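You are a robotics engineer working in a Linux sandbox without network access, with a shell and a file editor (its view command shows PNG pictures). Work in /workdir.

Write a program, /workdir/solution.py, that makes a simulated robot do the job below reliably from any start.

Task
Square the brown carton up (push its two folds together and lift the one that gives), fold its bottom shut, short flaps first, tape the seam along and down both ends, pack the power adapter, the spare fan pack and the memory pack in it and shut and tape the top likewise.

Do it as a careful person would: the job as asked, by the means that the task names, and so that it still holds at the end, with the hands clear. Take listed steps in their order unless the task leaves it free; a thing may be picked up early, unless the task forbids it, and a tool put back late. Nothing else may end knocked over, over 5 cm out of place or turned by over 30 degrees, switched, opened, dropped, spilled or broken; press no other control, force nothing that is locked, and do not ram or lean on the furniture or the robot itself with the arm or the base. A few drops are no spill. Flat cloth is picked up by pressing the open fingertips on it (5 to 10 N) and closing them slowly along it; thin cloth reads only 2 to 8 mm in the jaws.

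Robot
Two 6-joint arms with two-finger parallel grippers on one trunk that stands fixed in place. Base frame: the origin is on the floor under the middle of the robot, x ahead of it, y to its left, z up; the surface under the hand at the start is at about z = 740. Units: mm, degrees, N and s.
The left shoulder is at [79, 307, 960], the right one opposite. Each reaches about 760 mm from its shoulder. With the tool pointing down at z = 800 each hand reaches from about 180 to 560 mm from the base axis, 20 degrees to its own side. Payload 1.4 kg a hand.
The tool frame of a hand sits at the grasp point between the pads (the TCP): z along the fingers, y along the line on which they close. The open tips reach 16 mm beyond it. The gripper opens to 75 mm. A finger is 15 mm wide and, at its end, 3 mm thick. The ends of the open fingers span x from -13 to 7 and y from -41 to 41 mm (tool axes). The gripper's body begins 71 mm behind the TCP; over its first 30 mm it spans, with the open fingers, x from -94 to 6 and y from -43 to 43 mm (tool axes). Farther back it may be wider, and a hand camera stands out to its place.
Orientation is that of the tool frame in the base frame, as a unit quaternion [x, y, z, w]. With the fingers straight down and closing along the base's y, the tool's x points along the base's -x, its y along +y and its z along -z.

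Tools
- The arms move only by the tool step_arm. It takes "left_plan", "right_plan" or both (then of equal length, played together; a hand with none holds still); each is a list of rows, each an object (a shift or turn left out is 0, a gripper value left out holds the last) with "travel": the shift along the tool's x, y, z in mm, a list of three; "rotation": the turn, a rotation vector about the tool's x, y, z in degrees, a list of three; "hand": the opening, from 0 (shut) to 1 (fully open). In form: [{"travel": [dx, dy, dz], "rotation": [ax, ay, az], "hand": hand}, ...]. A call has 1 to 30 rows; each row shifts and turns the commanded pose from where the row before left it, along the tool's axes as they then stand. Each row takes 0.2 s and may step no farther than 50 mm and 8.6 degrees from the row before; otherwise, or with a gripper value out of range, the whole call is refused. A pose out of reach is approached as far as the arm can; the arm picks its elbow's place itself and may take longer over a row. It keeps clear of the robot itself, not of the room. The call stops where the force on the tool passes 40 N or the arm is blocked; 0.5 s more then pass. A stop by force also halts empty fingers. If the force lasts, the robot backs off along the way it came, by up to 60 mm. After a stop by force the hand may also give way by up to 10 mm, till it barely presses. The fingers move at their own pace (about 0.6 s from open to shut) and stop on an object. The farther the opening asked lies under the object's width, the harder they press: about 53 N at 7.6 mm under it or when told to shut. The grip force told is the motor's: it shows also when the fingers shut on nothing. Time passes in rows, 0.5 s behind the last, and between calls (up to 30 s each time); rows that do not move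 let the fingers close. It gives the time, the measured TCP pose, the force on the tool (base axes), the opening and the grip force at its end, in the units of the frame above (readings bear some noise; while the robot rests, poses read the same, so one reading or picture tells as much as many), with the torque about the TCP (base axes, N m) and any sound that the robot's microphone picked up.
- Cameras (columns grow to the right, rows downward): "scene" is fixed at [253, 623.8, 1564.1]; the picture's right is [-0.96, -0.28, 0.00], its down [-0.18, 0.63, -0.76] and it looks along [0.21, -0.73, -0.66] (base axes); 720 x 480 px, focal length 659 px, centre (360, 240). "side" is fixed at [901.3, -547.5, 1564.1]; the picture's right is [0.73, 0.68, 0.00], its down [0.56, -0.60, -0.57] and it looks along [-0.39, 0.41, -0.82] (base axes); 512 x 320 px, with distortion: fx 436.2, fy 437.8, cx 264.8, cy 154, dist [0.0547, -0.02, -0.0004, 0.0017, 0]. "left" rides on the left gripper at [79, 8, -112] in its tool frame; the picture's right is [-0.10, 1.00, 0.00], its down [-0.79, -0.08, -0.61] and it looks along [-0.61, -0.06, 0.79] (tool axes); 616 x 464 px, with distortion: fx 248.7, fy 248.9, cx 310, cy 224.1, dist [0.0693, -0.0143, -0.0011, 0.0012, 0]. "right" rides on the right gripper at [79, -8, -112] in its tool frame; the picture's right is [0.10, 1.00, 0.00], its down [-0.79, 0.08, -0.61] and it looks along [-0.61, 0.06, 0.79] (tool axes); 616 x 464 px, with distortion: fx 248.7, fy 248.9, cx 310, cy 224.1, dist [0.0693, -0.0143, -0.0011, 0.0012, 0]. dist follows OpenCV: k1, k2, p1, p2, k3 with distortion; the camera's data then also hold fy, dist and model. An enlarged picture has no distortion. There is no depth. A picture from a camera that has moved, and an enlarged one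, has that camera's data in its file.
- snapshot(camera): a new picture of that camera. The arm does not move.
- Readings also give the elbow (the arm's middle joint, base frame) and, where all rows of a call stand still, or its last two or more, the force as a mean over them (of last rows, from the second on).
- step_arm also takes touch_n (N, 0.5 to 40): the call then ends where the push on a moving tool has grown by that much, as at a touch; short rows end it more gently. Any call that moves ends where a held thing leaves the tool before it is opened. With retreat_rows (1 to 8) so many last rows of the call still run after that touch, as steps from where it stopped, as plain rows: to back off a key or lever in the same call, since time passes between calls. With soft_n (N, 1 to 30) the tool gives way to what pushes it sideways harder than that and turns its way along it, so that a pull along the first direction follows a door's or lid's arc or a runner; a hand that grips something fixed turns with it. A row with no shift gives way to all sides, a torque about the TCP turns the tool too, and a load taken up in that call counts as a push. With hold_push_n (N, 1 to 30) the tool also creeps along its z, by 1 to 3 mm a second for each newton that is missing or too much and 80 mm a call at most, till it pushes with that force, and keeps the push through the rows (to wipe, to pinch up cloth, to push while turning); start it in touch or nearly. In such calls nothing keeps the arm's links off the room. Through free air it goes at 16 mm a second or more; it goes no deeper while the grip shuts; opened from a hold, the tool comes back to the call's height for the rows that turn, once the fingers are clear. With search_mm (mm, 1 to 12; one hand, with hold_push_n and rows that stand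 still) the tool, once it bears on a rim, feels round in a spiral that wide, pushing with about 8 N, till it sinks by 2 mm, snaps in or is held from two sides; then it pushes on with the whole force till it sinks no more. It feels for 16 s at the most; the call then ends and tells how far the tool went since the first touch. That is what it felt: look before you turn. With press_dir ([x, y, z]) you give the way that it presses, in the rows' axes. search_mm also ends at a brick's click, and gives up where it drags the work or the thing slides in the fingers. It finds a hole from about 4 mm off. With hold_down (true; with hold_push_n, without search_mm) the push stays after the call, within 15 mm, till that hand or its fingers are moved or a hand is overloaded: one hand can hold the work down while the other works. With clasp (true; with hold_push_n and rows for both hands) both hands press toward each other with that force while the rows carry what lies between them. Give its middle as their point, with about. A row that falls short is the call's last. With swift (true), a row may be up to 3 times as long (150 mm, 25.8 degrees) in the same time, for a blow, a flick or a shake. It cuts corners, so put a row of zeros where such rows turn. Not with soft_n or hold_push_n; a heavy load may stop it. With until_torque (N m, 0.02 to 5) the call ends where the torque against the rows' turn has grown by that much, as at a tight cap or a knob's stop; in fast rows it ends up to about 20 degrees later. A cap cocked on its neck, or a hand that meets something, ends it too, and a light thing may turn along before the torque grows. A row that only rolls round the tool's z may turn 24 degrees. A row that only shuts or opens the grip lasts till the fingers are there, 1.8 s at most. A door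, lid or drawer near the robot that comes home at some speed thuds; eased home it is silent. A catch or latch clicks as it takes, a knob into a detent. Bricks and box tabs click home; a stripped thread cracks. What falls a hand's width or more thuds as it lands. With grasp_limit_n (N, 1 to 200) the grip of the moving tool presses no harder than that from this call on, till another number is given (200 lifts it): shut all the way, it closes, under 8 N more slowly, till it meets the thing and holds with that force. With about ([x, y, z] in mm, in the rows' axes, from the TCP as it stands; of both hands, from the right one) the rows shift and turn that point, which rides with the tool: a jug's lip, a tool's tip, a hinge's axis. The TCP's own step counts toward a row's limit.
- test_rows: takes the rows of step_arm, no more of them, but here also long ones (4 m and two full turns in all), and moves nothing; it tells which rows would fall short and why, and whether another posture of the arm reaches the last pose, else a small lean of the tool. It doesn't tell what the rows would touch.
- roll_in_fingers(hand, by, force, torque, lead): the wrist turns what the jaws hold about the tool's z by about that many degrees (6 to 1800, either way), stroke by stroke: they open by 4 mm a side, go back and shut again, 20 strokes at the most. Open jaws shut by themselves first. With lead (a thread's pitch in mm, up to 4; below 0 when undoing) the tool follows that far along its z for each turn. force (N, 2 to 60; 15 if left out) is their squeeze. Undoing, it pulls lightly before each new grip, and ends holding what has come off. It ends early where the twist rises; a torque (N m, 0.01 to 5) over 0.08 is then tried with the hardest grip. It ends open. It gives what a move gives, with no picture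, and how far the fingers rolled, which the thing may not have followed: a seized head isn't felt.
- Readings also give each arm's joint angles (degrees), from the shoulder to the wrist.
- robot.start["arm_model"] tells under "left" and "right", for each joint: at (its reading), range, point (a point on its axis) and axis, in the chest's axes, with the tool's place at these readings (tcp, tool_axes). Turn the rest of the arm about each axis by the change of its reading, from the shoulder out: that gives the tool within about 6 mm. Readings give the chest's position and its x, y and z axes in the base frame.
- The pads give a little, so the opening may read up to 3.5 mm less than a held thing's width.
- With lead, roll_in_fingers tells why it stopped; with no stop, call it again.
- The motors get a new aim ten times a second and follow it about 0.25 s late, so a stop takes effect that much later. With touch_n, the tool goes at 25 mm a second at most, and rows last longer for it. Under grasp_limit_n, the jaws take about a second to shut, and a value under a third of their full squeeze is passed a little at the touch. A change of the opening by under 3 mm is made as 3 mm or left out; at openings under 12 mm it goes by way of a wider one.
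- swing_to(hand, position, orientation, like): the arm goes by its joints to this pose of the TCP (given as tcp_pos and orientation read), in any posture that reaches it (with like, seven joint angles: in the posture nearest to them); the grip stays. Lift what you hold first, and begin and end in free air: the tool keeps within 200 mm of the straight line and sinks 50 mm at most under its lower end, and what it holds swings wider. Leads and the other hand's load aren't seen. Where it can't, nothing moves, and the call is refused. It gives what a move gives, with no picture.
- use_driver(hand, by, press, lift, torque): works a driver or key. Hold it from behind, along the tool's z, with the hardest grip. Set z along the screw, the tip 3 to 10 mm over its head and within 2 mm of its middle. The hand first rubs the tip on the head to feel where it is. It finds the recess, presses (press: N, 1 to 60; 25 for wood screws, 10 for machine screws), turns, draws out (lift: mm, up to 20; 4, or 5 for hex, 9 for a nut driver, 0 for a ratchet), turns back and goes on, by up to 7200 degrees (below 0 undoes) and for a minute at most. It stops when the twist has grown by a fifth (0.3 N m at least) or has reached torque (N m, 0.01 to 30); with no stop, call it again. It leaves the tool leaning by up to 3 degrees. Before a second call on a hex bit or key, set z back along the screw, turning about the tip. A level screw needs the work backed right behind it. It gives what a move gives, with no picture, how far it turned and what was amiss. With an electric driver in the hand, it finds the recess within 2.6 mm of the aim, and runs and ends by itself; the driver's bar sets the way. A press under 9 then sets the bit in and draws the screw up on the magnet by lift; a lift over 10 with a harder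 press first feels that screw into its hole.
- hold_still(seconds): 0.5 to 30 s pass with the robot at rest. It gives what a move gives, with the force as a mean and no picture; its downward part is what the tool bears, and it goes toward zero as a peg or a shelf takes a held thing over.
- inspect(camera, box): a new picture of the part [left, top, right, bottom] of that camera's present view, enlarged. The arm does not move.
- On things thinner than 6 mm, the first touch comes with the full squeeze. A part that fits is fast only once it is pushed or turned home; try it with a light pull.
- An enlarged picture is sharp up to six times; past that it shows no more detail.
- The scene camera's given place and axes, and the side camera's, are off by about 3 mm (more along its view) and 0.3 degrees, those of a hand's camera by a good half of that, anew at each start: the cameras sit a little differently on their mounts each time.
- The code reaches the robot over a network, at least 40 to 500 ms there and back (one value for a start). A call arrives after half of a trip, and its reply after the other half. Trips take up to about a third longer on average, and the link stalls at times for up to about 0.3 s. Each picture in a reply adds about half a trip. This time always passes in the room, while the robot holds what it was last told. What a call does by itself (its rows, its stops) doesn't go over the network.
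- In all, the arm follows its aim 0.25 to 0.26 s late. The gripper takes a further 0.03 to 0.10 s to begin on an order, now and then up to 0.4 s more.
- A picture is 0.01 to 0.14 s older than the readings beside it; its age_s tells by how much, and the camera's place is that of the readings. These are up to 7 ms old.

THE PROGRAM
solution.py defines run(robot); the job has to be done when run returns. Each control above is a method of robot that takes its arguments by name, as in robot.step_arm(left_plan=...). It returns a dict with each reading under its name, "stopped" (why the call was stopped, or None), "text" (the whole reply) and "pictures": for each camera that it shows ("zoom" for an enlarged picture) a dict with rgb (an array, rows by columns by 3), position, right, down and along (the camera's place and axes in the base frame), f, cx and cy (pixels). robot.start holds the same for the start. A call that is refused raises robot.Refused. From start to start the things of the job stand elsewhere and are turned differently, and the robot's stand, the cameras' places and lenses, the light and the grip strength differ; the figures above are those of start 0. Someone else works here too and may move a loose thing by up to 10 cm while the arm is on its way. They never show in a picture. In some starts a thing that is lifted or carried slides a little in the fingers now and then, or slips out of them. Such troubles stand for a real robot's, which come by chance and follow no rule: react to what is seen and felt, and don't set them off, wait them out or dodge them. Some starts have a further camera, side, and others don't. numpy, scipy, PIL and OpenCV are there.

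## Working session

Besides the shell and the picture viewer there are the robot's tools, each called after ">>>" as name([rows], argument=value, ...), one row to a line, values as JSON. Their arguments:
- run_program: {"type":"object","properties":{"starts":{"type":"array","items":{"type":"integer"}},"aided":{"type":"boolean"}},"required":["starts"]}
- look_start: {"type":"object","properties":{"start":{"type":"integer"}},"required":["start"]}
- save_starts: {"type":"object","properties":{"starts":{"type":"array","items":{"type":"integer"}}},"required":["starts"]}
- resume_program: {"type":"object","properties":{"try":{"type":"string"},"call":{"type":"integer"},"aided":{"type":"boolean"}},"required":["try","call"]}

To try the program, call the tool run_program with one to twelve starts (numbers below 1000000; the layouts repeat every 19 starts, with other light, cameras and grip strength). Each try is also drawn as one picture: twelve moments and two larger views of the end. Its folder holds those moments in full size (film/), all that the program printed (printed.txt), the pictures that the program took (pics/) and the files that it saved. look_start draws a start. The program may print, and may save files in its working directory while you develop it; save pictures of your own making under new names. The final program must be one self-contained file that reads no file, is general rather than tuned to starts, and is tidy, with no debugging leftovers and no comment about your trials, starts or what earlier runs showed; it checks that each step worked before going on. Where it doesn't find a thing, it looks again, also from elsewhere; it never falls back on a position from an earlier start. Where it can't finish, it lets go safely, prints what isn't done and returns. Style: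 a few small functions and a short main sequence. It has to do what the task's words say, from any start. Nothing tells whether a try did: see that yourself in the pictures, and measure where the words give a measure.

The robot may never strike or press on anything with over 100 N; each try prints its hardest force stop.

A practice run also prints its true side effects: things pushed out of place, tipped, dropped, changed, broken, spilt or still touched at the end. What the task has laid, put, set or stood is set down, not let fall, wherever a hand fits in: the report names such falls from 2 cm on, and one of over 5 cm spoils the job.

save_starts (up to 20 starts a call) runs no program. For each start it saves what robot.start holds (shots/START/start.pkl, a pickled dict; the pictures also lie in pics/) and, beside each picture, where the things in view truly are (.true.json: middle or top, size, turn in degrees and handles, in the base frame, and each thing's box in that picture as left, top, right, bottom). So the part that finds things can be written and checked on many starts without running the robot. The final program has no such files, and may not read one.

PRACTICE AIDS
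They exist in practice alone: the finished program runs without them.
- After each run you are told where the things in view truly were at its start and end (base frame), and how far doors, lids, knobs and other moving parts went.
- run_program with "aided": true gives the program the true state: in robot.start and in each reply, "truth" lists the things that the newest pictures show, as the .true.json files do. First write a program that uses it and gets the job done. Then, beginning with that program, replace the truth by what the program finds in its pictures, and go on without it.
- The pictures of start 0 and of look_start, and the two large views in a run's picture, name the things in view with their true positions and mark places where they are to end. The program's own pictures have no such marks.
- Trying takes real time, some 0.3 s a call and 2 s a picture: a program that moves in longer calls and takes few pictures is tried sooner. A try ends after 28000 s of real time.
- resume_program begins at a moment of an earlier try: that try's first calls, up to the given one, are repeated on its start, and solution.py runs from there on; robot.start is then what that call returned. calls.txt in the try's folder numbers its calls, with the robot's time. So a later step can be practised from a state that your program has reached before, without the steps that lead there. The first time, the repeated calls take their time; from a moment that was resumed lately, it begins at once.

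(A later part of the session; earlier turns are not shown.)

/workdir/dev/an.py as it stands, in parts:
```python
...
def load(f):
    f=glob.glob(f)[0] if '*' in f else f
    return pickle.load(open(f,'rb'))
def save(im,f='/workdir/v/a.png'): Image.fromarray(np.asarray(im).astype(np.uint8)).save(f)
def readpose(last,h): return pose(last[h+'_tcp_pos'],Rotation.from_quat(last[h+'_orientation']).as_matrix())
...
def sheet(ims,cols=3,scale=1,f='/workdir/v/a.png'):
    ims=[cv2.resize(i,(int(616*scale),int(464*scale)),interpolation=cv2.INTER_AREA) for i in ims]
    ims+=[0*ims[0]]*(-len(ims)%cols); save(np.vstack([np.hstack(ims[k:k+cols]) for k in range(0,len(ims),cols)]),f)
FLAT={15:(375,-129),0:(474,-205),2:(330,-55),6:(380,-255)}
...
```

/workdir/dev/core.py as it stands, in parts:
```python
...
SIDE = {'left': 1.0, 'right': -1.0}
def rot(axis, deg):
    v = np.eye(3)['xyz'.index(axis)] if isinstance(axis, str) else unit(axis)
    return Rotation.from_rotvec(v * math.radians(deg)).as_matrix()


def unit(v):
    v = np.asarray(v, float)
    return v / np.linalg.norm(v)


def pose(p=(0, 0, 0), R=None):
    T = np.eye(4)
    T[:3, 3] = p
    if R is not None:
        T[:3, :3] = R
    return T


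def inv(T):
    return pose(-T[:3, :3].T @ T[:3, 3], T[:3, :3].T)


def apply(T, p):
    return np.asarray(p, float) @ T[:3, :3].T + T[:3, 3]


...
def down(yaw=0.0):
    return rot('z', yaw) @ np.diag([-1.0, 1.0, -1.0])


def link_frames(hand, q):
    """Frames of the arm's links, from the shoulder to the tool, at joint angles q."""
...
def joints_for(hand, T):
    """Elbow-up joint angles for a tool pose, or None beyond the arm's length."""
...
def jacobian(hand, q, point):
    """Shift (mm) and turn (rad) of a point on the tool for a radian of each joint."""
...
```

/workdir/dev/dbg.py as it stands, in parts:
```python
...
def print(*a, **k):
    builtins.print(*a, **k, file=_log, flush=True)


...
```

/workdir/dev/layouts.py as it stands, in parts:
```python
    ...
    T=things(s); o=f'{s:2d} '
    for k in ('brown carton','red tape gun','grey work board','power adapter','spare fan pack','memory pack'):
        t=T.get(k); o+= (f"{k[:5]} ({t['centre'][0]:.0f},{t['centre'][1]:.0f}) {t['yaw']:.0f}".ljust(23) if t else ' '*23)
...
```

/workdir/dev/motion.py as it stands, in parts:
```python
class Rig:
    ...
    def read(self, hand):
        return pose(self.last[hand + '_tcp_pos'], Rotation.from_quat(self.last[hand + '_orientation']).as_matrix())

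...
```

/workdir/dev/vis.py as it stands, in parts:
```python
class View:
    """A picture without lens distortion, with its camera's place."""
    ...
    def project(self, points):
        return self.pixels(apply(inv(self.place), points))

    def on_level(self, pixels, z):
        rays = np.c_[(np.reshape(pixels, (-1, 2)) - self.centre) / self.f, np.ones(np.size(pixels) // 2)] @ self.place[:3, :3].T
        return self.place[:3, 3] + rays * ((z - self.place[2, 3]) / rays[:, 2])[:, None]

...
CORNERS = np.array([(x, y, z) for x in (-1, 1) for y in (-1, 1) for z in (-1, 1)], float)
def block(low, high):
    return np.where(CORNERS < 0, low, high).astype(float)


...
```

View /workdir/v/a.png

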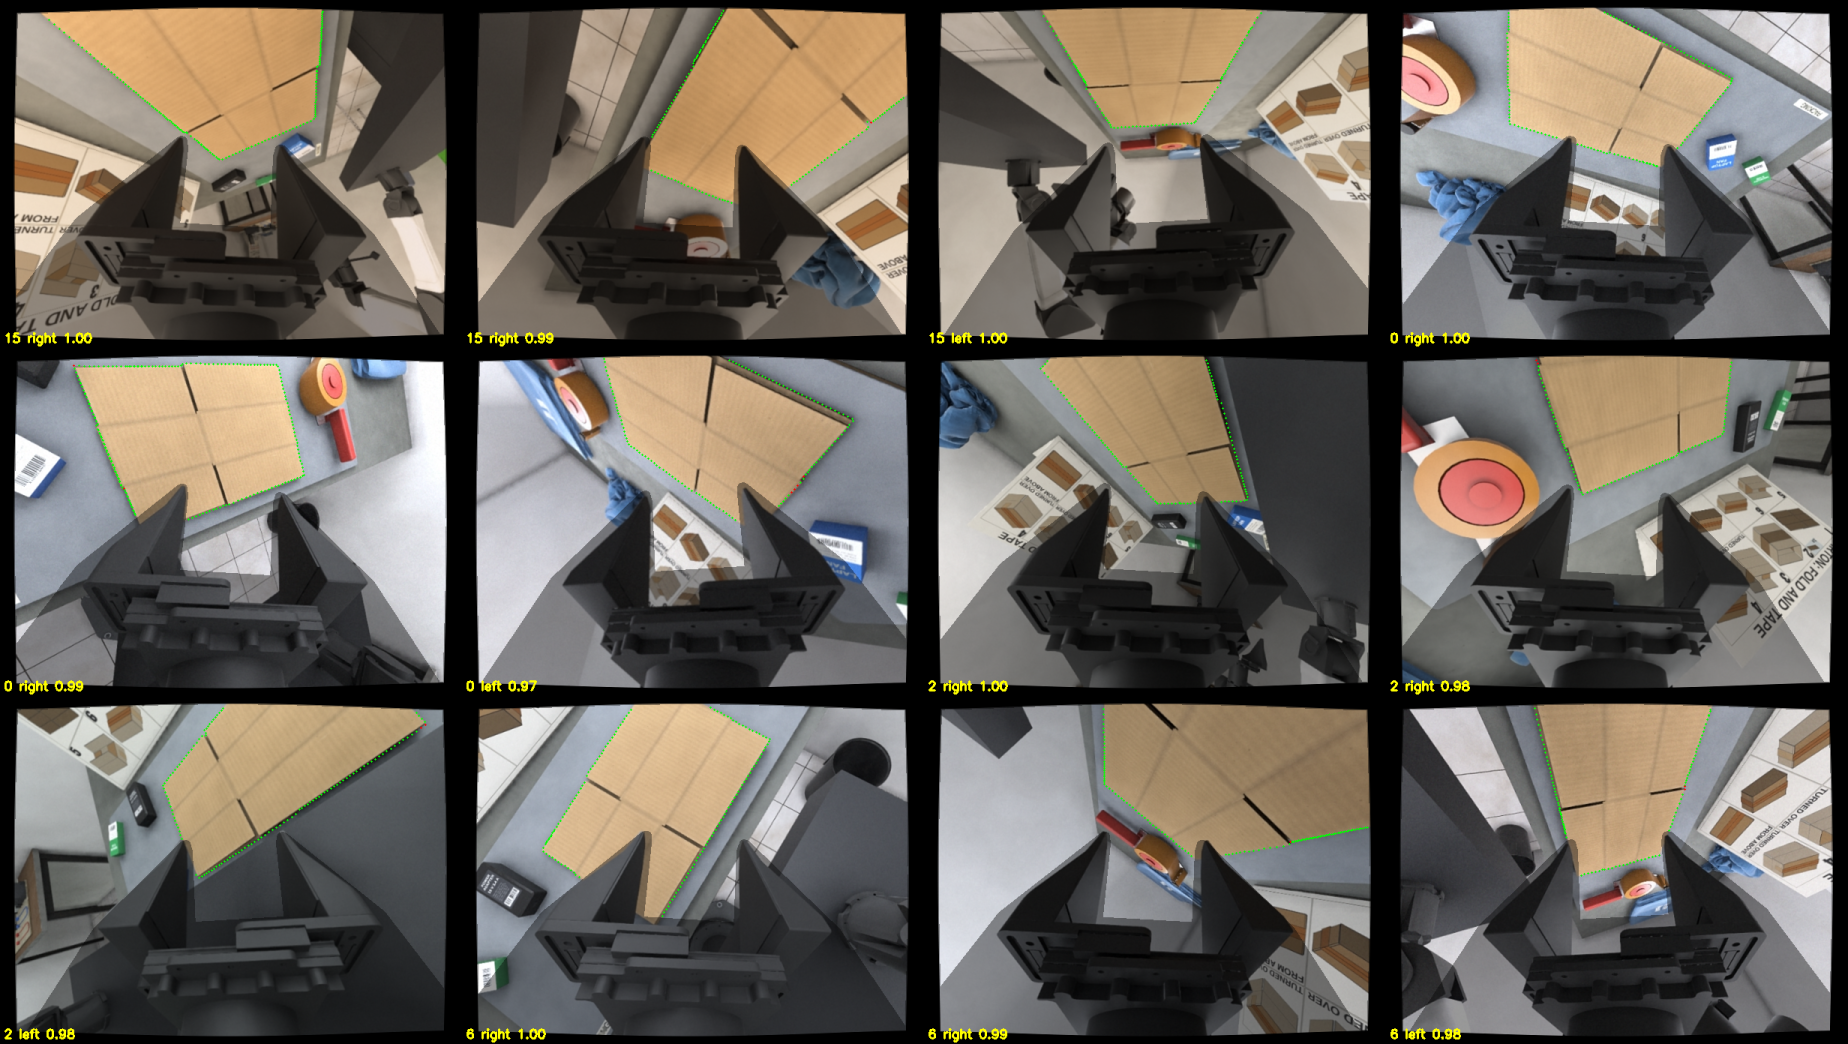

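```bash
cd /workdir/dev; cat > t2.py <<'E'
exec(open('an.py').read())
D=[o for o in pickle.load(open('/tmp/cal.pkl','rb')) if o['q']>0.88]
np.set_printoptions(precision=2)
P0=np.diag(np.array([10,10,10,5,5,5.])**-2)
def Jd(h,q,p):
    J=jacobian(h,q,p); return np.vstack([J[:3]*math.pi/180,J[3:]])
def grav(h,q):
    f=link_frames(h,q); t=np.zeros(6)
    for k,p,m in ((6,apply(f[5],(-40,0,-100)),7.5),(4,f[3][:3,3],4),(3,apply(f[1],(-60,0,150)),9),(2,apply(f[0],(0,0,130)),14)):
        t[:k]+=(jacobian(h,q,p)[:3].T@(0,0,-m))[:k]/1000
    return t
def design(o,terms):
    h,q,T=o['h'],o['j'],o['T']; J=Jd(h,q,T[:3,3]); t=grav(h,q); cols=[]; sg=[]
    if 'off' in terms: cols+=list(J.T); sg+=[3]*6
    if 'cam' in terms:
        c=apply(T,(79,0,-112))
        for a in T[:3,:3].T: cols.append(np.r_[a,0,0,0]); sg.append(1.5)
        for a in T[:3,:3].T: cols.append(np.r_[np.cross(a,T[:3,3]-c)*math.pi/180,a]); sg.append(0.2)
    if 'base' in terms:
        for a in np.eye(3): cols.append(np.r_[a,0,0,0]); sg.append(1)
        for a in np.eye(3)[:2]: cols.append(np.r_[np.cross(a,T[:3,3]-(60,300*SIDE[h],920))*math.pi/180,a]); sg.append(1)
    if 'flex' in terms: cols+=[J[:,k]*t[k] for k in range(1,6)]; sg+=[0.3,0.3,2,2,2]
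    if 'play' in terms: cols+=[J[:,k]*np.tanh(t[k]/0.05) for k in (1,3,4,5)]; sg+=[1]*4
    return np.array(cols).T,np.array(sg,float)
for terms in ((),('off',),('off','cam'),('off','cam','base'),('off','cam','flex'),('off','cam','play'),('off','cam','flex','play'),('off','cam','flex','play','base')):
    tot=0;n=0;lines=[]
    for s in FLAT:
        for h in SIDE:
            E=[o for o in D if o['s']==s and o['h']==h]
            W=[np.linalg.inv(o['cov'])-P0 for o in E]; b=[np.linalg.inv(o['cov'])@o['x'] for o in E]
            if terms:
                A=[design(o,terms)[0] for o in E]; sg=design(E[0],terms)[1]
                th=np.linalg.solve(sum(a.T@w@a for a,w in zip(A,W))+np.diag(sg**-2),sum(a.T@v for a,v in zip(A,b)))
                pred=[a@th for a in A]
            else: pred=[np.zeros(6)]*len(E); th=[]
            chi=[(v-w@p)@np.linalg.solve(w+P0,v-w@p) for p,w,v in zip(pred,W,b)]
            tot+=sum(chi); n+=len(E); lines.append(f'   {s} {h[0]} chi {np.mean(chi):.1f} {np.array(th)}')
    print(terms,round(tot/n,1))
    if terms in (('off','cam'),('off','cam','flex','play')): print('\n'.join(lines))
E
python3 t2.py
```

```text
() 1549.7
('off',) 164.8
('off', 'cam') 64.4
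   15 l chi 10.0 [ 0.78  0.58 -0.12 -1.21  1.5   0.86  2.53  1.73 -6.22 -0.08 -0.06 -0.07]
   15 r chi 27.2 [-0.44  0.49 -0.31 -0.88 -0.42 -0.04 -1.49 -1.68 -0.82 -0.5   0.1   0.06]
   0 l chi 10.4 [ 0.05  0.6  -0.05 -0.01  0.29 -2.56  1.24 -0.72  0.3   0.07  0.13  0.05]
   0 r chi 168.6 [ 0.15 -2.26  0.39  3.79 -0.03 -1.13 -5.38 -2.31 19.19 -0.29  1.05  0.07]
   2 l chi 45.8 [ 0.27  1.54 -0.39 -1.35  1.15  4.6  -1.58 -6.41 -8.34 -1.06 -0.01  0.23]
   2 r chi 7.1 [ 0.83 -0.36  0.36 -1.02  1.7  -1.66  2.61  0.57 -0.49  0.04 -0.17 -0.02]
   6 l chi 4.0 [-0.94  0.9   0.26  1.47  0.4  -0.86  0.09  1.24  0.78  0.04  0.18 -0.04]
   6 r chi 196.1 [-0.19 -1.44  0.48  1.53  1.14 -3.54 -4.23 -4.54  8.53 -1.51  0.57  0.16]
('off', 'cam', 'base') 8.7
('off', 'cam', 'flex') 16.9
('off', 'cam', 'play') 38.2
('off', 'cam', 'flex', 'play') 14.8
   15 l chi 5.0 [ 0.67 -0.8   1.12 -1.28  1.33  0.76  3.05  1.04 -3.13 -0.2  -0.12 -0.04  0.06 -0.03 -0.22 -0.73 -0.   -0.09 -0.14  0.45 -0.05]
   15 r chi 10.6 [-0.46 -1.14  1.47 -2.45 -0.33  0.04 -2.39  1.05 -4.22  0.01  0.17 -0.04  0.14  0.06  0.33 -2.83  0.12 -0.13 -0.01  0.08  0.51]
   0 l chi 7.9 [ 0.04  0.09  1.22 -0.12  0.27 -2.56  1.5  -0.65  1.16  0.07  0.12  0.05  0.03 -0.22  0.13 -1.07  0.09  0.01 -0.01  0.28  0.32]
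   0 r chi 17.2 [-0.1   3.34  0.2   5.29 -0.23 -1.3  -1.88 -0.93 11.9  -0.16  0.45  0.03 -0.36 -0.69  0.62 -4.02 -0.07  0.37 -0.27  0.14 -0.26]
   2 l chi 24.9 [ 1.19 -0.76  5.38 -2.4   1.88  5.61  1.32 -3.99 -5.01 -0.82 -0.3   0.12  0.17 -0.9   0.24 -2.35 -0.05 -0.08 -0.01  0.91 -0.32]
   2 r chi 3.4 [ 0.81 -0.23  0.84 -0.87  1.63 -1.67  1.89  0.26 -0.9   0.05 -0.09 -0.02  0.02 -0.17  0.2  -1.44 -0.14 -0.03 -0.01  0.4  -0.67]
   6 l chi 2.4 [-0.84  0.07  1.06  0.91  0.56 -0.79  0.09  1.48  2.16  0.06  0.11 -0.05  0.07 -0.15  0.76 -1.59 -0.03  0.01  0.1   0.32 -0.12]
   6 r chi 39.5 [ 0.56  3.79 -1.24  4.04 -0.73 -1.48 -1.96 -3.39 12.81 -0.93 -0.13  0.13 -0.47 -0.34 -0.51 -5.68 -0.24  0.42  0.33 -0.35 -1.65]
('off', 'cam', 'flex', 'play', 'base') 6.2
```

```bash
cd /workdir/dev; python3 - <<'E'
s=open('t2.py').read()
s=s.replace("for terms in ((),('off',),('off','cam'),('off','cam','base'),('off','cam','flex'),('off','cam','play'),('off','cam','flex','play'),('off','cam','flex','play','base')):","for terms in (('off','base'),('off','cam','base'),('off','cam','base','flex'),('off','cam','base','play'),('off','cam','base','flex','play')):")
s=s.replace("if terms in (('off','cam'),('off','cam','flex','play'))","if terms in (('off','cam','base'),('off','cam','base','flex','play'))").replace("cols.append(np.r_[a,0,0,0]); sg.append(1)\n","cols.append(np.r_[a,0,0,0]); sg.append(3)\n").replace("math.pi/180,a]); sg.append(1)\n","math.pi/180,a]); sg.append(2)\n").replace("precision=2)","precision=1,linewidth=250)")
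open('t2.py','w').write(s)
E
python3 t2.py
```

```text
('off', 'base') 24.2
('off', 'cam', 'base') 7.3
   15 l chi 4.4 [ 0.4  0.4 -0.1 -1.4  1.3  0.6  0.4  2.7 -1.6  0.1  0.1 -0.1 -7.3  2.1 -1.1  0.2 -0.7]
   15 r chi 7.9 [ 0.6  0.9  1.  -2.2 -0.3  1.  -2.7 -0.6 -0.1 -0.3  0.1  0.  -2.  -4.8 -2.2 -0.2 -1.7]
   0 l chi 9.6 [ 0.2  0.9 -0.  -0.1  0.2 -2.1  0.8 -0.1  0.6  0.1  0.2  0.   1.   1.4 -1.8  0.  -0.7]
   0 r chi 4.1 [-0.3  0.5  0.6  4.6 -0.2 -1.7 -1.2 -0.4 -0.1 -0.   0.2 -0.  20.9  2.6 -2.8  0.3 -0.8]
   2 l chi 15.2 [ 0.9  2.2 -1.9 -1.   1.   5.8  4.9 -4.9  0.6 -1.  -0.7  0.2 -7.   7.  -0.8  1.1 -2.3]
   2 r chi 4.0 [ 1.   0.2  0.4 -1.4  1.6 -1.4  3.5 -0.6  0.8 -0.1 -0.3  0.  -2.  -1.1  1.1 -0.2 -0.5]
   6 l chi 2.0 [-0.2  1.3  0.1  1.5  0.5 -0.1  0.1  1.1  0.9 -0.1  0.2 -0.   6.1  3.4  1.8  0.1 -0.4]
   6 r chi 9.0 [ 0.1  0.6  0.4  3.4 -0.2 -2.4 -3.6  0.3 -0.1 -0.3 -0.1 -0.  14.7 -1.6 -7.2  0.  -1.4]
('off', 'cam', 'base', 'flex') 6.0
('off', 'cam', 'base', 'play') 5.6
('off', 'cam', 'base', 'flex', 'play') 5.0
   15 l chi 2.1 [ 0.6  1.4  0.5 -1.3  1.2  0.9  1.5  2.4 -0.4  0.   0.  -0.1 -4.   2.5 -1.3 -1.  -1.6 -0.  -0.  -0.1  0.7  0.1  0.2 -0.1  0.3  0.6]
   15 r chi 4.4 [ 0.2  0.   1.1 -2.3 -0.3  0.7 -2.6  0.1  0.3 -0.2  0.1  0.  -1.4 -3.1  0.4 -0.  -1.4  0.1  0.1  0.5 -0.6  0.1  0.   0.1  0.1  0.5]
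   0 l chi 6.5 [ 0.1  0.5  2.   0.1  0.1 -2.2  1.1 -0.   0.5  0.1  0.1  0.   1.6 -1.3 -3.6 -0.4 -1.   0.  -0.3 -0.2 -0.5  0.2  0.1  0.   0.3  0.8]
   0 r chi 2.6 [-0.5  0.8  1.1  4.5 -0.2 -1.9 -0.3 -0.1  2.4 -0.   0.1 -0.  17.3  3.1  0.3  0.3 -0.2 -0.1 -0.2  0.4 -1.2  0.1  0.1 -0.   0.   0.4]
   2 l chi 13.0 [ 1.   0.   1.1 -1.1  1.1  5.7  4.3 -3.9 -0.1 -0.8 -0.7  0.1 -5.4  2.3 -4.8  0.9 -2.1  0.1 -0.3  0.1 -1.4  0.1  0.   0.2  0.7  0.4]
   2 r chi 2.3 [ 0.8  0.1  0.6 -1.5  1.5 -1.6  2.3 -0.3 -0.3 -0.  -0.1  0.   0.2  1.   1.9  0.1 -1.   0.1  0.   0.7  0.8 -0.1  0.  -0.1  0.3 -0.4]
   6 l chi 1.0 [-0.2  0.5  1.1  1.   0.7 -0.1  0.3  1.2  1.3 -0.   0.1 -0.   6.4  1.1  0.8 -0.4 -0.4  0.1 -0.1  0.6 -1.   0.1  0.1  0.1  0.3  0.4]
   6 r chi 6.6 [ 0.1  0.8  0.2  3.  -0.2 -2.5 -3.3 -0.   1.6 -0.3 -0.1 -0.  14.4 -1.1 -2.1 -0.1 -1.  -0.   0.1  0.1 -0.7  0.1  0.1  0.1  0.2  0.2]
```

```bash
cd /workdir/dev; python3 - <<'E'
s=open('t2.py').read()
s=s.replace("    if 'flex' in terms:","""    if 'rot' in terms: cols+=[J[:,k]*(0,0,0,1,1,1) for k in (3,4,5)]; sg+=[3]*3
    if 'toolrot' in terms: cols+=[np.r_[0,0,0,a] for a in T[:3,:3].T]; sg+=[3]*3
    if 'shift' in terms: cols+=[np.r_[a,0,0,0] for a in np.eye(3)]; sg+=[10]*3
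    if 'tilt' in terms: cols+=[np.r_[0,0,0,a] for a in np.eye(3)[:2]]; sg+=[2]*2
    if 'tiltb' in terms: cols+=[np.r_[np.cross(a,T[:3,3]-(60,300*SIDE[h],920))*math.pi/180,a] for a in np.eye(3)[:2]]; sg+=[2]*2
    if 'flex' in terms:""")
s=s.replace("for terms in (('off','base'),","for terms in (('off','cam','rot'),('off','cam','toolrot'),('off','cam','shift'),('off','cam','rot','tilt'),('off','cam','rot','tiltb'),('off','cam','shift','tilt'),('off','cam','shift','tiltb'),('off','cam','shift','flex'),('off','cam','shift','flex','play'),('off','cam','rot','flex','play'),('off','cam','shift','rot','tiltb','flex','play'))[:] or (")
s=s.replace("if terms in (('off','cam','base'),('off','cam','base','flex','play'))","if terms in (('off','cam','shift','flex','play'),('off','cam','shift','rot','tiltb','flex','play'))")
open('t3.py','w').write(s)
E
python3 t3.py
```

```text
('off', 'cam', 'rot') 43.7
('off', 'cam', 'toolrot') 63.8
('off', 'cam', 'shift') 11.4
('off', 'cam', 'rot', 'tilt') 21.2
('off', 'cam', 'rot', 'tiltb') 22.6
('off', 'cam', 'shift', 'tilt') 8.0
('off', 'cam', 'shift', 'tiltb') 7.2
('off', 'cam', 'shift', 'flex') 8.0
('off', 'cam', 'shift', 'flex', 'play') 6.5
   15 l chi 3.8 [-0.   0.1  0.3 -1.3  1.4  0.   1.7  1.4 -1.2 -0.1  0.  -0.1 -8.8 -0.5  0.9  0.  -0.  -0.1 -0.6  0.   0.  -0.1  0.3  0.1]
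   15 r chi 7.1 [ 0.1 -0.5  1.8 -3.8 -0.3  0.5 -2.6 -0.  -1.4 -0.2  0.2  0.   1.1 -2.8  8.9  0.1  0.2  0.3 -1.8  0.1 -0.1 -0.   0.1  0.6]
   0 l chi 7.1 [-0.3 -0.9  2.3  0.2  0.2 -2.9  1.3 -0.8 -0.7  0.1  0.1  0.1 -1.2 -5.3 -5.   0.1 -0.3 -0.1 -1.3  0.1 -0.1  0.   0.3  0.5]
   0 r chi 2.7 [-0.3  0.1  1.3  4.5 -0.3 -1.6  0.1 -0.5  0.2 -0.1  0.   0.  20.6  3.2 -0.7 -0.  -0.2  0.2 -1.2  0.1  0.  -0.  -0.   0.5]
   2 l chi 17.5 [ -1.2  -0.4   3.2  -0.5   1.4   2.9   0.9  -5.5   0.8  -0.7  -0.3   0.2 -21.6   0.9 -13.5   0.1  -1.    0.7  -6.5   0.1  -0.    0.2   1.3   0.3]
   2 r chi 3.2 [ 0.4 -0.5  1.  -1.4  1.5 -2.1  1.6  0.5 -0.2  0.1 -0.  -0.  -0.5  1.9  3.   0.1 -0.1  0.5 -1.  -0.1 -0.1 -0.   0.4 -0.5]
   6 l chi 0.8 [ 0.2 -0.3  1.4  0.8  0.9  0.1  0.4  0.8  0.8 -0.   0.  -0.  10.   1.9  1.6  0.1 -0.1  0.8 -1.3  0.1 -0.   0.1  0.2  0.7]
   6 r chi 8.1 [ 0.4  0.6  0.5  2.9 -0.3 -2.  -3.4 -0.7  1.1 -0.4 -0.   0.  15.4 -3.5  2.1 -0.   0.   0.1 -2.3 -0.1  0.1  0.2  0.3 -0.4]
('off', 'cam', 'rot', 'flex', 'play') 11.5
('off', 'cam', 'shift', 'rot', 'tiltb', 'flex', 'play') 4.4
   15 l chi 2.0 [ 0.5  1.6  0.3 -1.2  1.3 -1.3  1.2  1.2 -0.1  0.1  0.1 -0.  -0.3 -0.2  2.2 -5.3  2.2 -0.4 -0.9 -1.7 -0.  -0.  -0.1  0.8  0.2  0.2 -0.1  0.3  0.7]
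   15 r chi 3.8 [ 0.4 -0.   1.2 -2.1  0.3  1.  -2.3  0.7  0.9 -0.   0.  -0.  -0.1 -1.1 -0.2 -0.8 -3.   0.6 -0.2 -1.4  0.1  0.   0.6 -0.2  0.1 -0.   0.1  0.1  0.3]
   0 l chi 5.7 [ -0.   -1.1   1.7  -0.2   0.9  -1.3   1.3   0.6  -0.2   0.2   0.1  -0.    0.8  -1.1  -0.8  -1.1  -3.6 -11.    0.1  -1.2   0.1  -0.2  -0.   -1.1   0.1  -0.1  -0.    0.3   0.7]
   0 r chi 2.2 [-0.7  0.5  1.1  4.8 -0.5 -1.5 -0.4 -0.4 -0.1 -0.   0.   0.  -0.4  0.5 -0.6 21.1  4.2 -1.7  0.5 -0.5  0.  -0.2  0.4 -0.5  0.1  0.1  0.   0.   0.6]
   2 l chi 12.6 [ -0.7   0.6   0.4  -0.6  -0.4   5.7   3.2  -2.6   0.9  -0.6  -0.6   0.1  -0.2   2.5  -2.2 -15.5  -0.5  -7.7  -0.2  -0.9   0.   -0.3  -0.1  -2.5   0.    0.1   0.2   0.8  -0. ]
   2 r chi 1.9 [ 0.9  0.6  0.6 -0.9  1.8 -1.5  1.9 -0.6 -0.3  0.  -0.   0.  -0.9 -0.6  0.1  0.5  0.9  2.6 -0.2 -1.   0.1 -0.   0.7  0.6 -0.1  0.1 -0.   0.3 -0.3]
   6 l chi 0.4 [ 0.2  0.5  1.3  1.4  0.8 -0.6  0.1  0.6  0.5 -0.1  0.1 -0.  -0.4 -0.4  1.2 10.4  0.6  3.4 -0.  -0.8  0.1 -0.1  0.2 -1.2  0.1  0.1  0.2  0.3  0.6]
   6 r chi 5.1 [ 0.4  0.6  0.5  3.4  0.7 -1.4 -3.6 -0.2  0.8 -0.2 -0.1  0.  -0.5 -1.5 -1.  14.2 -1.  -4.  -0.5 -1.   0.  -0.   0.1 -1.   0.1  0.1  0.2  0.2  0.3]
```

```bash
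cd /workdir/dev; python3 - <<'E'
s=open('t3.py').read()
s=s[:s.index("for terms in (('off','cam','rot')")]+'''
terms=('off','cam','shift','tiltb','play')
for s in FLAT:
    st=load(f'/workdir/shots/{s}/start.pkl')
    for h in SIDE:
        E=[o for o in D if o['s']==s and o['h']==h]
        W=[np.linalg.inv(o['cov'])-P0 for o in E]; b=[np.linalg.inv(o['cov'])@o['x'] for o in E]
        A=[design(o,terms)[0] for o in E]; sg=design(E[0],terms)[1]; wt=np.ones(len(E))
        for it in range(5):
            th=np.linalg.solve(sum(k*a.T@w@a for k,a,w in zip(wt,A,W))+np.diag(sg**-2),sum(k*a.T@v for k,a,v in zip(wt,A,b)))
            chi=np.array([(v-w@a@th)@np.linalg.solve(w+P0,v-w@a@th) for a,w,v in zip(A,W,b)]); wt=1/(1+(chi/8)**2)
        def err(T):
            a=design(dict(h=h,T=T,j=joints_for(h,T)),terms)[0]; t=th.copy(); t[6:12]=0; return a@t
        print(s,h[0],th,chi.round()); print('      start',readpose(st,h)[:3,3],err(readpose(st,h)),'mid',err(pose((400,200*SIDE[h],800),down()))[:3],'lean45',err(pose((450,100*SIDE[h],800),rot('y',-45)@down()))[:3])
'''
open('t4.py','w').write(s)
E
python3 t4.py
```

```text
15 l [ 0.5  1.1  0.2 -1.4  1.2  0.8  1.4  2.3 -0.4  0.   0.1 -0.1 -5.3  2.6 -0.5 -0.7 -1.2  0.1 -0.2  0.4  0.5] [ 2.  1.  2.  2.  2.  2.  2.  3.  0.  1.  2. 12.]
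      start [275.6 448.3 959.5] [-2.3  5.6 -4.   0.2 -0.6  0.3] mid [-1.9  1.  -1.1] lean45 [-2.9 -1.1  4. ]
15 r [ 0.3  1.1  0.8 -2.2 -0.2  0.8 -1.9  0.4  0.4 -0.2 -0.  -0.  -2.8 -3.1  0.2 -0.1 -1.6  0.1  0.1 -0.   0.7] [ 2. 11.  1.  1. 45.  2. 19.  2.  4.  1.  5.  4.  1.  5.  5. 25.]
      start [ 364.8 -224.6  960.4] [ 1.5  1.2 -2.3  0.2 -1.8 -0.5] mid [ 0.8  0.1 -1.7] lean45 [-2.  -0.7  2.1]
0 l [ 0.6  2.1  0.2 -0.4 -0.  -1.5  1.1  0.3  0.9  0.1  0.2 -0.   5.4  3.4  0.5 -0.7 -1.9  0.2 -0.   0.3  0.6] [ 2. 34.  4.  0.  3.  3. 11.  3.  5.  1. 14.  9.  2. 21. 13. 13.]
      start [293.  412.5 958.8] [ 6.1  2.3 -4.  -1.7  0.1 -2.2] mid [ 2.2  0.8 -1.6] lean45 [ 1.5  1.3 -1.4]
0 r [-0.5  0.5  0.7  4.4 -0.2 -1.9 -0.3 -0.3 -0.4 -0.1  0.  -0.  21.5  3.9 -2.1  0.2 -0.7  0.1  0.1 -0.1  0.9] [1. 4. 1. 5. 1. 3. 1. 2. 2. 2. 2. 2. 6. 4. 2. 6.]
      start [ 336.  -292.5  960.8] [-0.5 -0.1 -0.4  0.3  4.9  1.4] mid [ 0.2 -5.7  0.6] lean45 [  5.9 -12.7 -13.4]
2 l [ -0.3   1.2  -0.1  -2.1   1.2   3.5  -1.2   0.6   0.4  -0.1  -0.2  -0.  -10.9   2.2   1.8   0.   -0.9   0.1   0.2  -0.   -0.3] [  0.   5.   2.   1. 769.   2.   1.   1.   1.   1.   0.   0.   0.   0.]
      start [246.7 481.2 959. ] [-7.1  8.7 -0.9  1.5 -0.9  3.8] mid [-1.7  2.9 -2.3] lean45 [-3.9  2.5  3.2]
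2 r [ 0.9  0.3  0.3 -1.2  1.6 -1.4  2.4 -0.2  0.   0.  -0.1  0.  -0.5  0.1  1.1 -0.  -0.7  0.   0.   0.3 -0.4] [3. 4. 4. 2. 5. 2. 3. 3. 1. 4. 2. 2. 1. 4. 5.]
      start [ 312.5 -115.4  960.9] [ 1.6  0.8 -0.3 -1.2 -2.1  2.3] mid [2.4 0.3 1.1] lean45 [-0.1  2.4  4.9]
6 l [ 0.2  2.2  0.4  0.9  0.5  0.6  0.4  1.3  1.3 -0.1  0.1 -0.1 10.6  4.3  6.3 -0.5 -1.   0.2  0.1  0.2  0.7] [2. 2. 0. 0. 0. 0. 0. 0. 2.]
      start [309.7 368.4 959.2] [ 4.5  3.2 -0.6 -0.9  2.7  0.4] mid [ 0.   6.1 -1.5] lean45 [ 1.2  9.2 -6.6]
6 r [ 0.2  0.7  0.2  3.5 -0.1 -2.4 -2.6  0.1  0.8 -0.3 -0.2 -0.  14.9 -1.8 -4.3 -0.1 -1.1  0.1  0.2  0.1  0.4] [ 1.  2.  2.  2.  6. 67.  3.  1.  1. 18.  5. 15.  6.  1.  4.  4.]
      start [ 279.5 -321.6 1025.3] [-0.9 -1.2 -0.9  0.4  3.3  2.6] mid [-0.2 -6.7 -0.5] lean45 [  2.3 -10.8 -11.5]
```

```bash
cd /workdir/dev; cat > t.py <<'E'
exec(open('an.py').read())
ims=[]
lo,hi=(-110,-370,835),(110,370,893)
for s,c in ((24,'scene'),(28,'scene'),(19,'side'),(33,'scene'),(29,'scene'),(15,'side')):
    P=load(f'/workdir/shots/{s}/start.pkl')['pictures']
    if c not in P: continue
    v=View(P[c]); im=np.clip(v.rgb*1.5,0,255).astype(np.uint8).copy()
    B=block(lo,hi)
    for i in range(8):
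        for j in range(i):
            if (CORNERS[i]!=CORNERS[j]).sum()==1:
                for p in v.project(np.linspace(B[i],B[j],40)): cv2.circle(im,tuple(int(a) for a in p),1,(255,255,0) if B[i][2]+B[j][2]>1750 else (0,255,255),-1)
    ims.append(im)
sheet(ims,3,1)
E
python3 t.py
```

```text
(no output)
```

View /workdir/v/a.png

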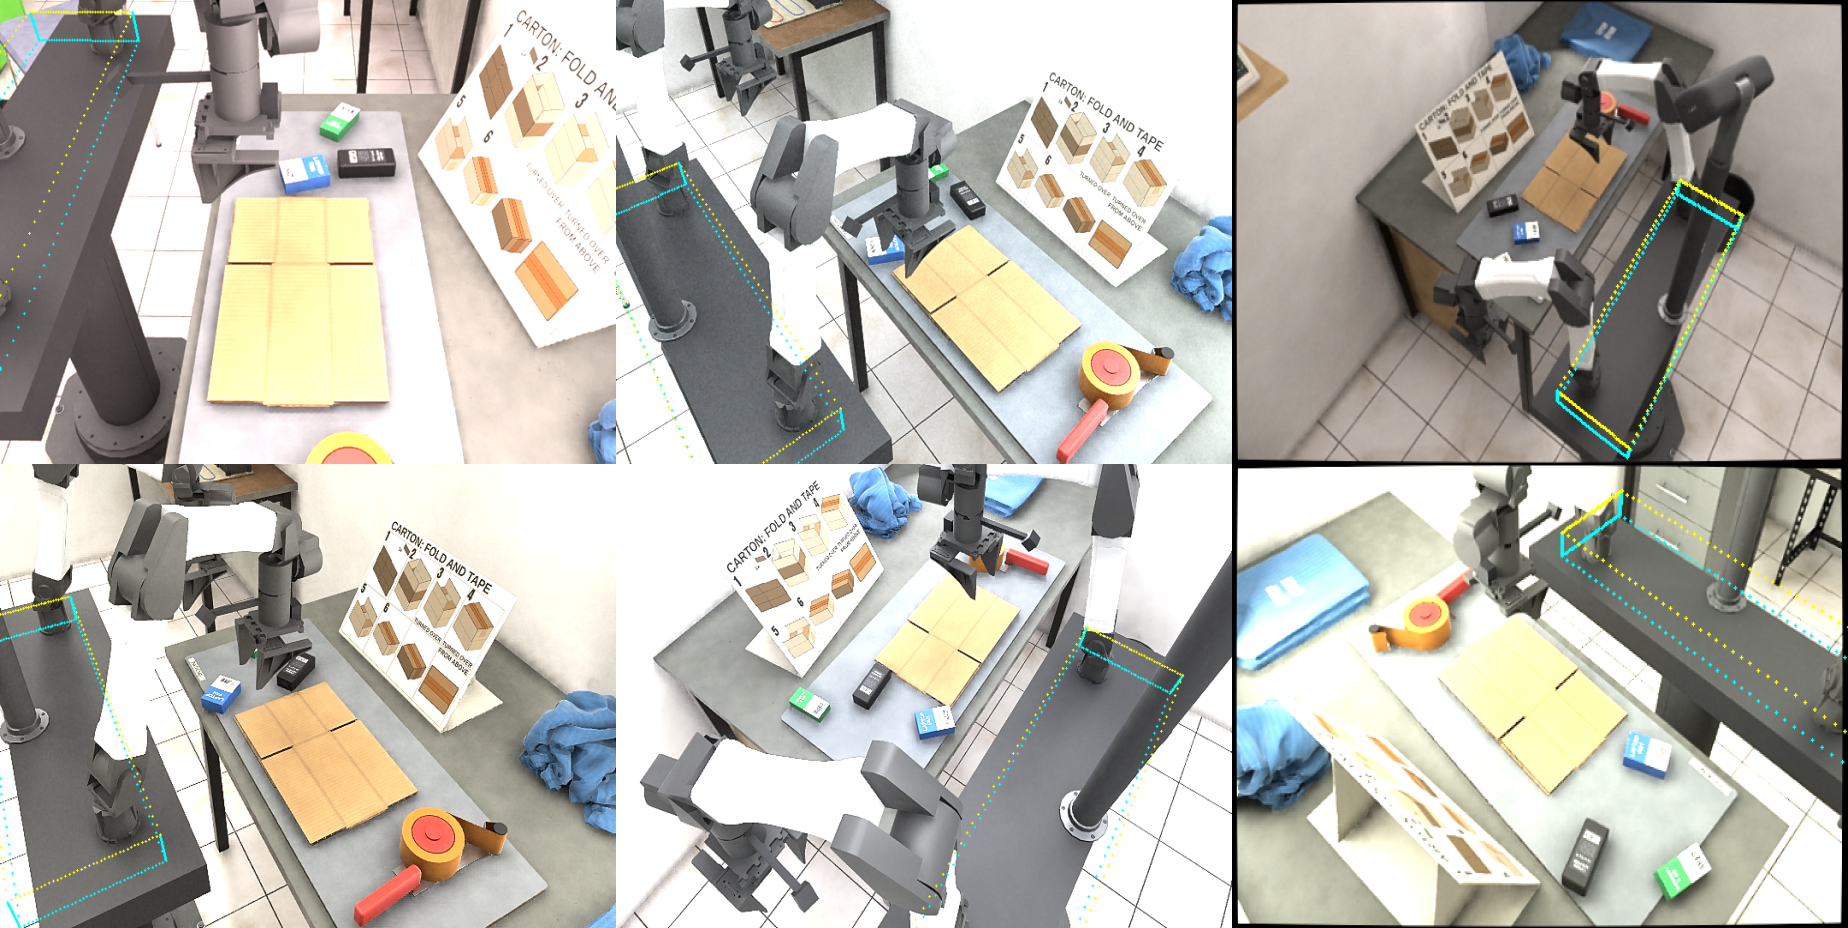

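```bash
cd /workdir/dev; cat > t.py <<'E'
exec(open('an.py').read())
def tri(obs):
    A=np.zeros((3,3));b=np.zeros(3)
    for s,c,u,w in obs:
        P=load(f'/workdir/shots/{s}/start.pkl')['pictures'][c]; v=View(P); H,W=P['rgb'].shape[:2]
        d=unit(v.on_level([u*W/616,w*H/464],700)[0]-v.place[:3,3]); M=np.eye(3)-np.outer(d,d); A+=M;b+=M@v.place[:3,3]
    return np.linalg.solve(A,b)
print(tri([(28,'scene',892-616,457),(33,'scene',210,877-464),(29,'scene',1078-616,612-464),(15,'side',1527-1232,545-464)]))
print(tri([(28,'scene',892-616,457),(29,'scene',1078-616,612-464)]),tri([(33,'scene',210,877-464),(15,'side',1527-1232,545-464)]))
print(tri([(28,'scene',690-616,148),(33,'scene',86,588-464),(24,'scene',172,22)]))
E
python3 t.py
```

```text
[ 154.  -450.3  846.6]
[ 151.1 -457.3  840.5] [ 160.8 -442.2  851.6]
[162.1 488.3 832.9]
```

```bash
cd /workdir/dev; cat >> an.py <<'E'
def things(s):
    d={}
    for k in (s%19,s%19+19):
        for f in glob.glob(f'/workdir/shots/{k}/pics/*.true.json'):
            for t in json.load(open(f))['things']: d.setdefault(t['name'],t)
    return d
def plan_view(v,z,xr,yr,s):
    X,Y=np.meshgrid(np.arange(xr[1],xr[0],-1/s),np.arange(yr[1],yr[0],-1/s),indexing='ij')
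    uv=v.project(np.stack([X,Y,0*X+z],-1)).astype(np.float32)
    return cv2.remap(v.rgb,uv[...,0],uv[...,1],cv2.INTER_LINEAR).astype(np.uint8)
E
cat > t.py <<'E'
exec(open('an.py').read())
ims=[]
for s in range(19):
    b=things(s)['grey work board']['centre']
    v=View(load(f'/workdir/shots/{s}/start.pkl')['pictures']['scene'])
    im=plan_view(v,740,(b[0]-250,b[0]+450),(b[1]-600,b[1]+600),0.38)
    for dx in (180,230,280,330): cv2.line(im,(0,int((450-dx)*.38)),(455,int((450-dx)*.38)),(255,255,0),1)
    cv2.putText(im,f'{s} {b[0]:.0f} {b[1]:.0f}',(5,258),0,0.55,(255,0,0),2); ims.append(im)
ims.append(0*im); save(np.vstack([np.hstack(ims[k:k+4]) for k in range(0,20,4)]))
E
python3 t.py
```

```text
(no output)
```

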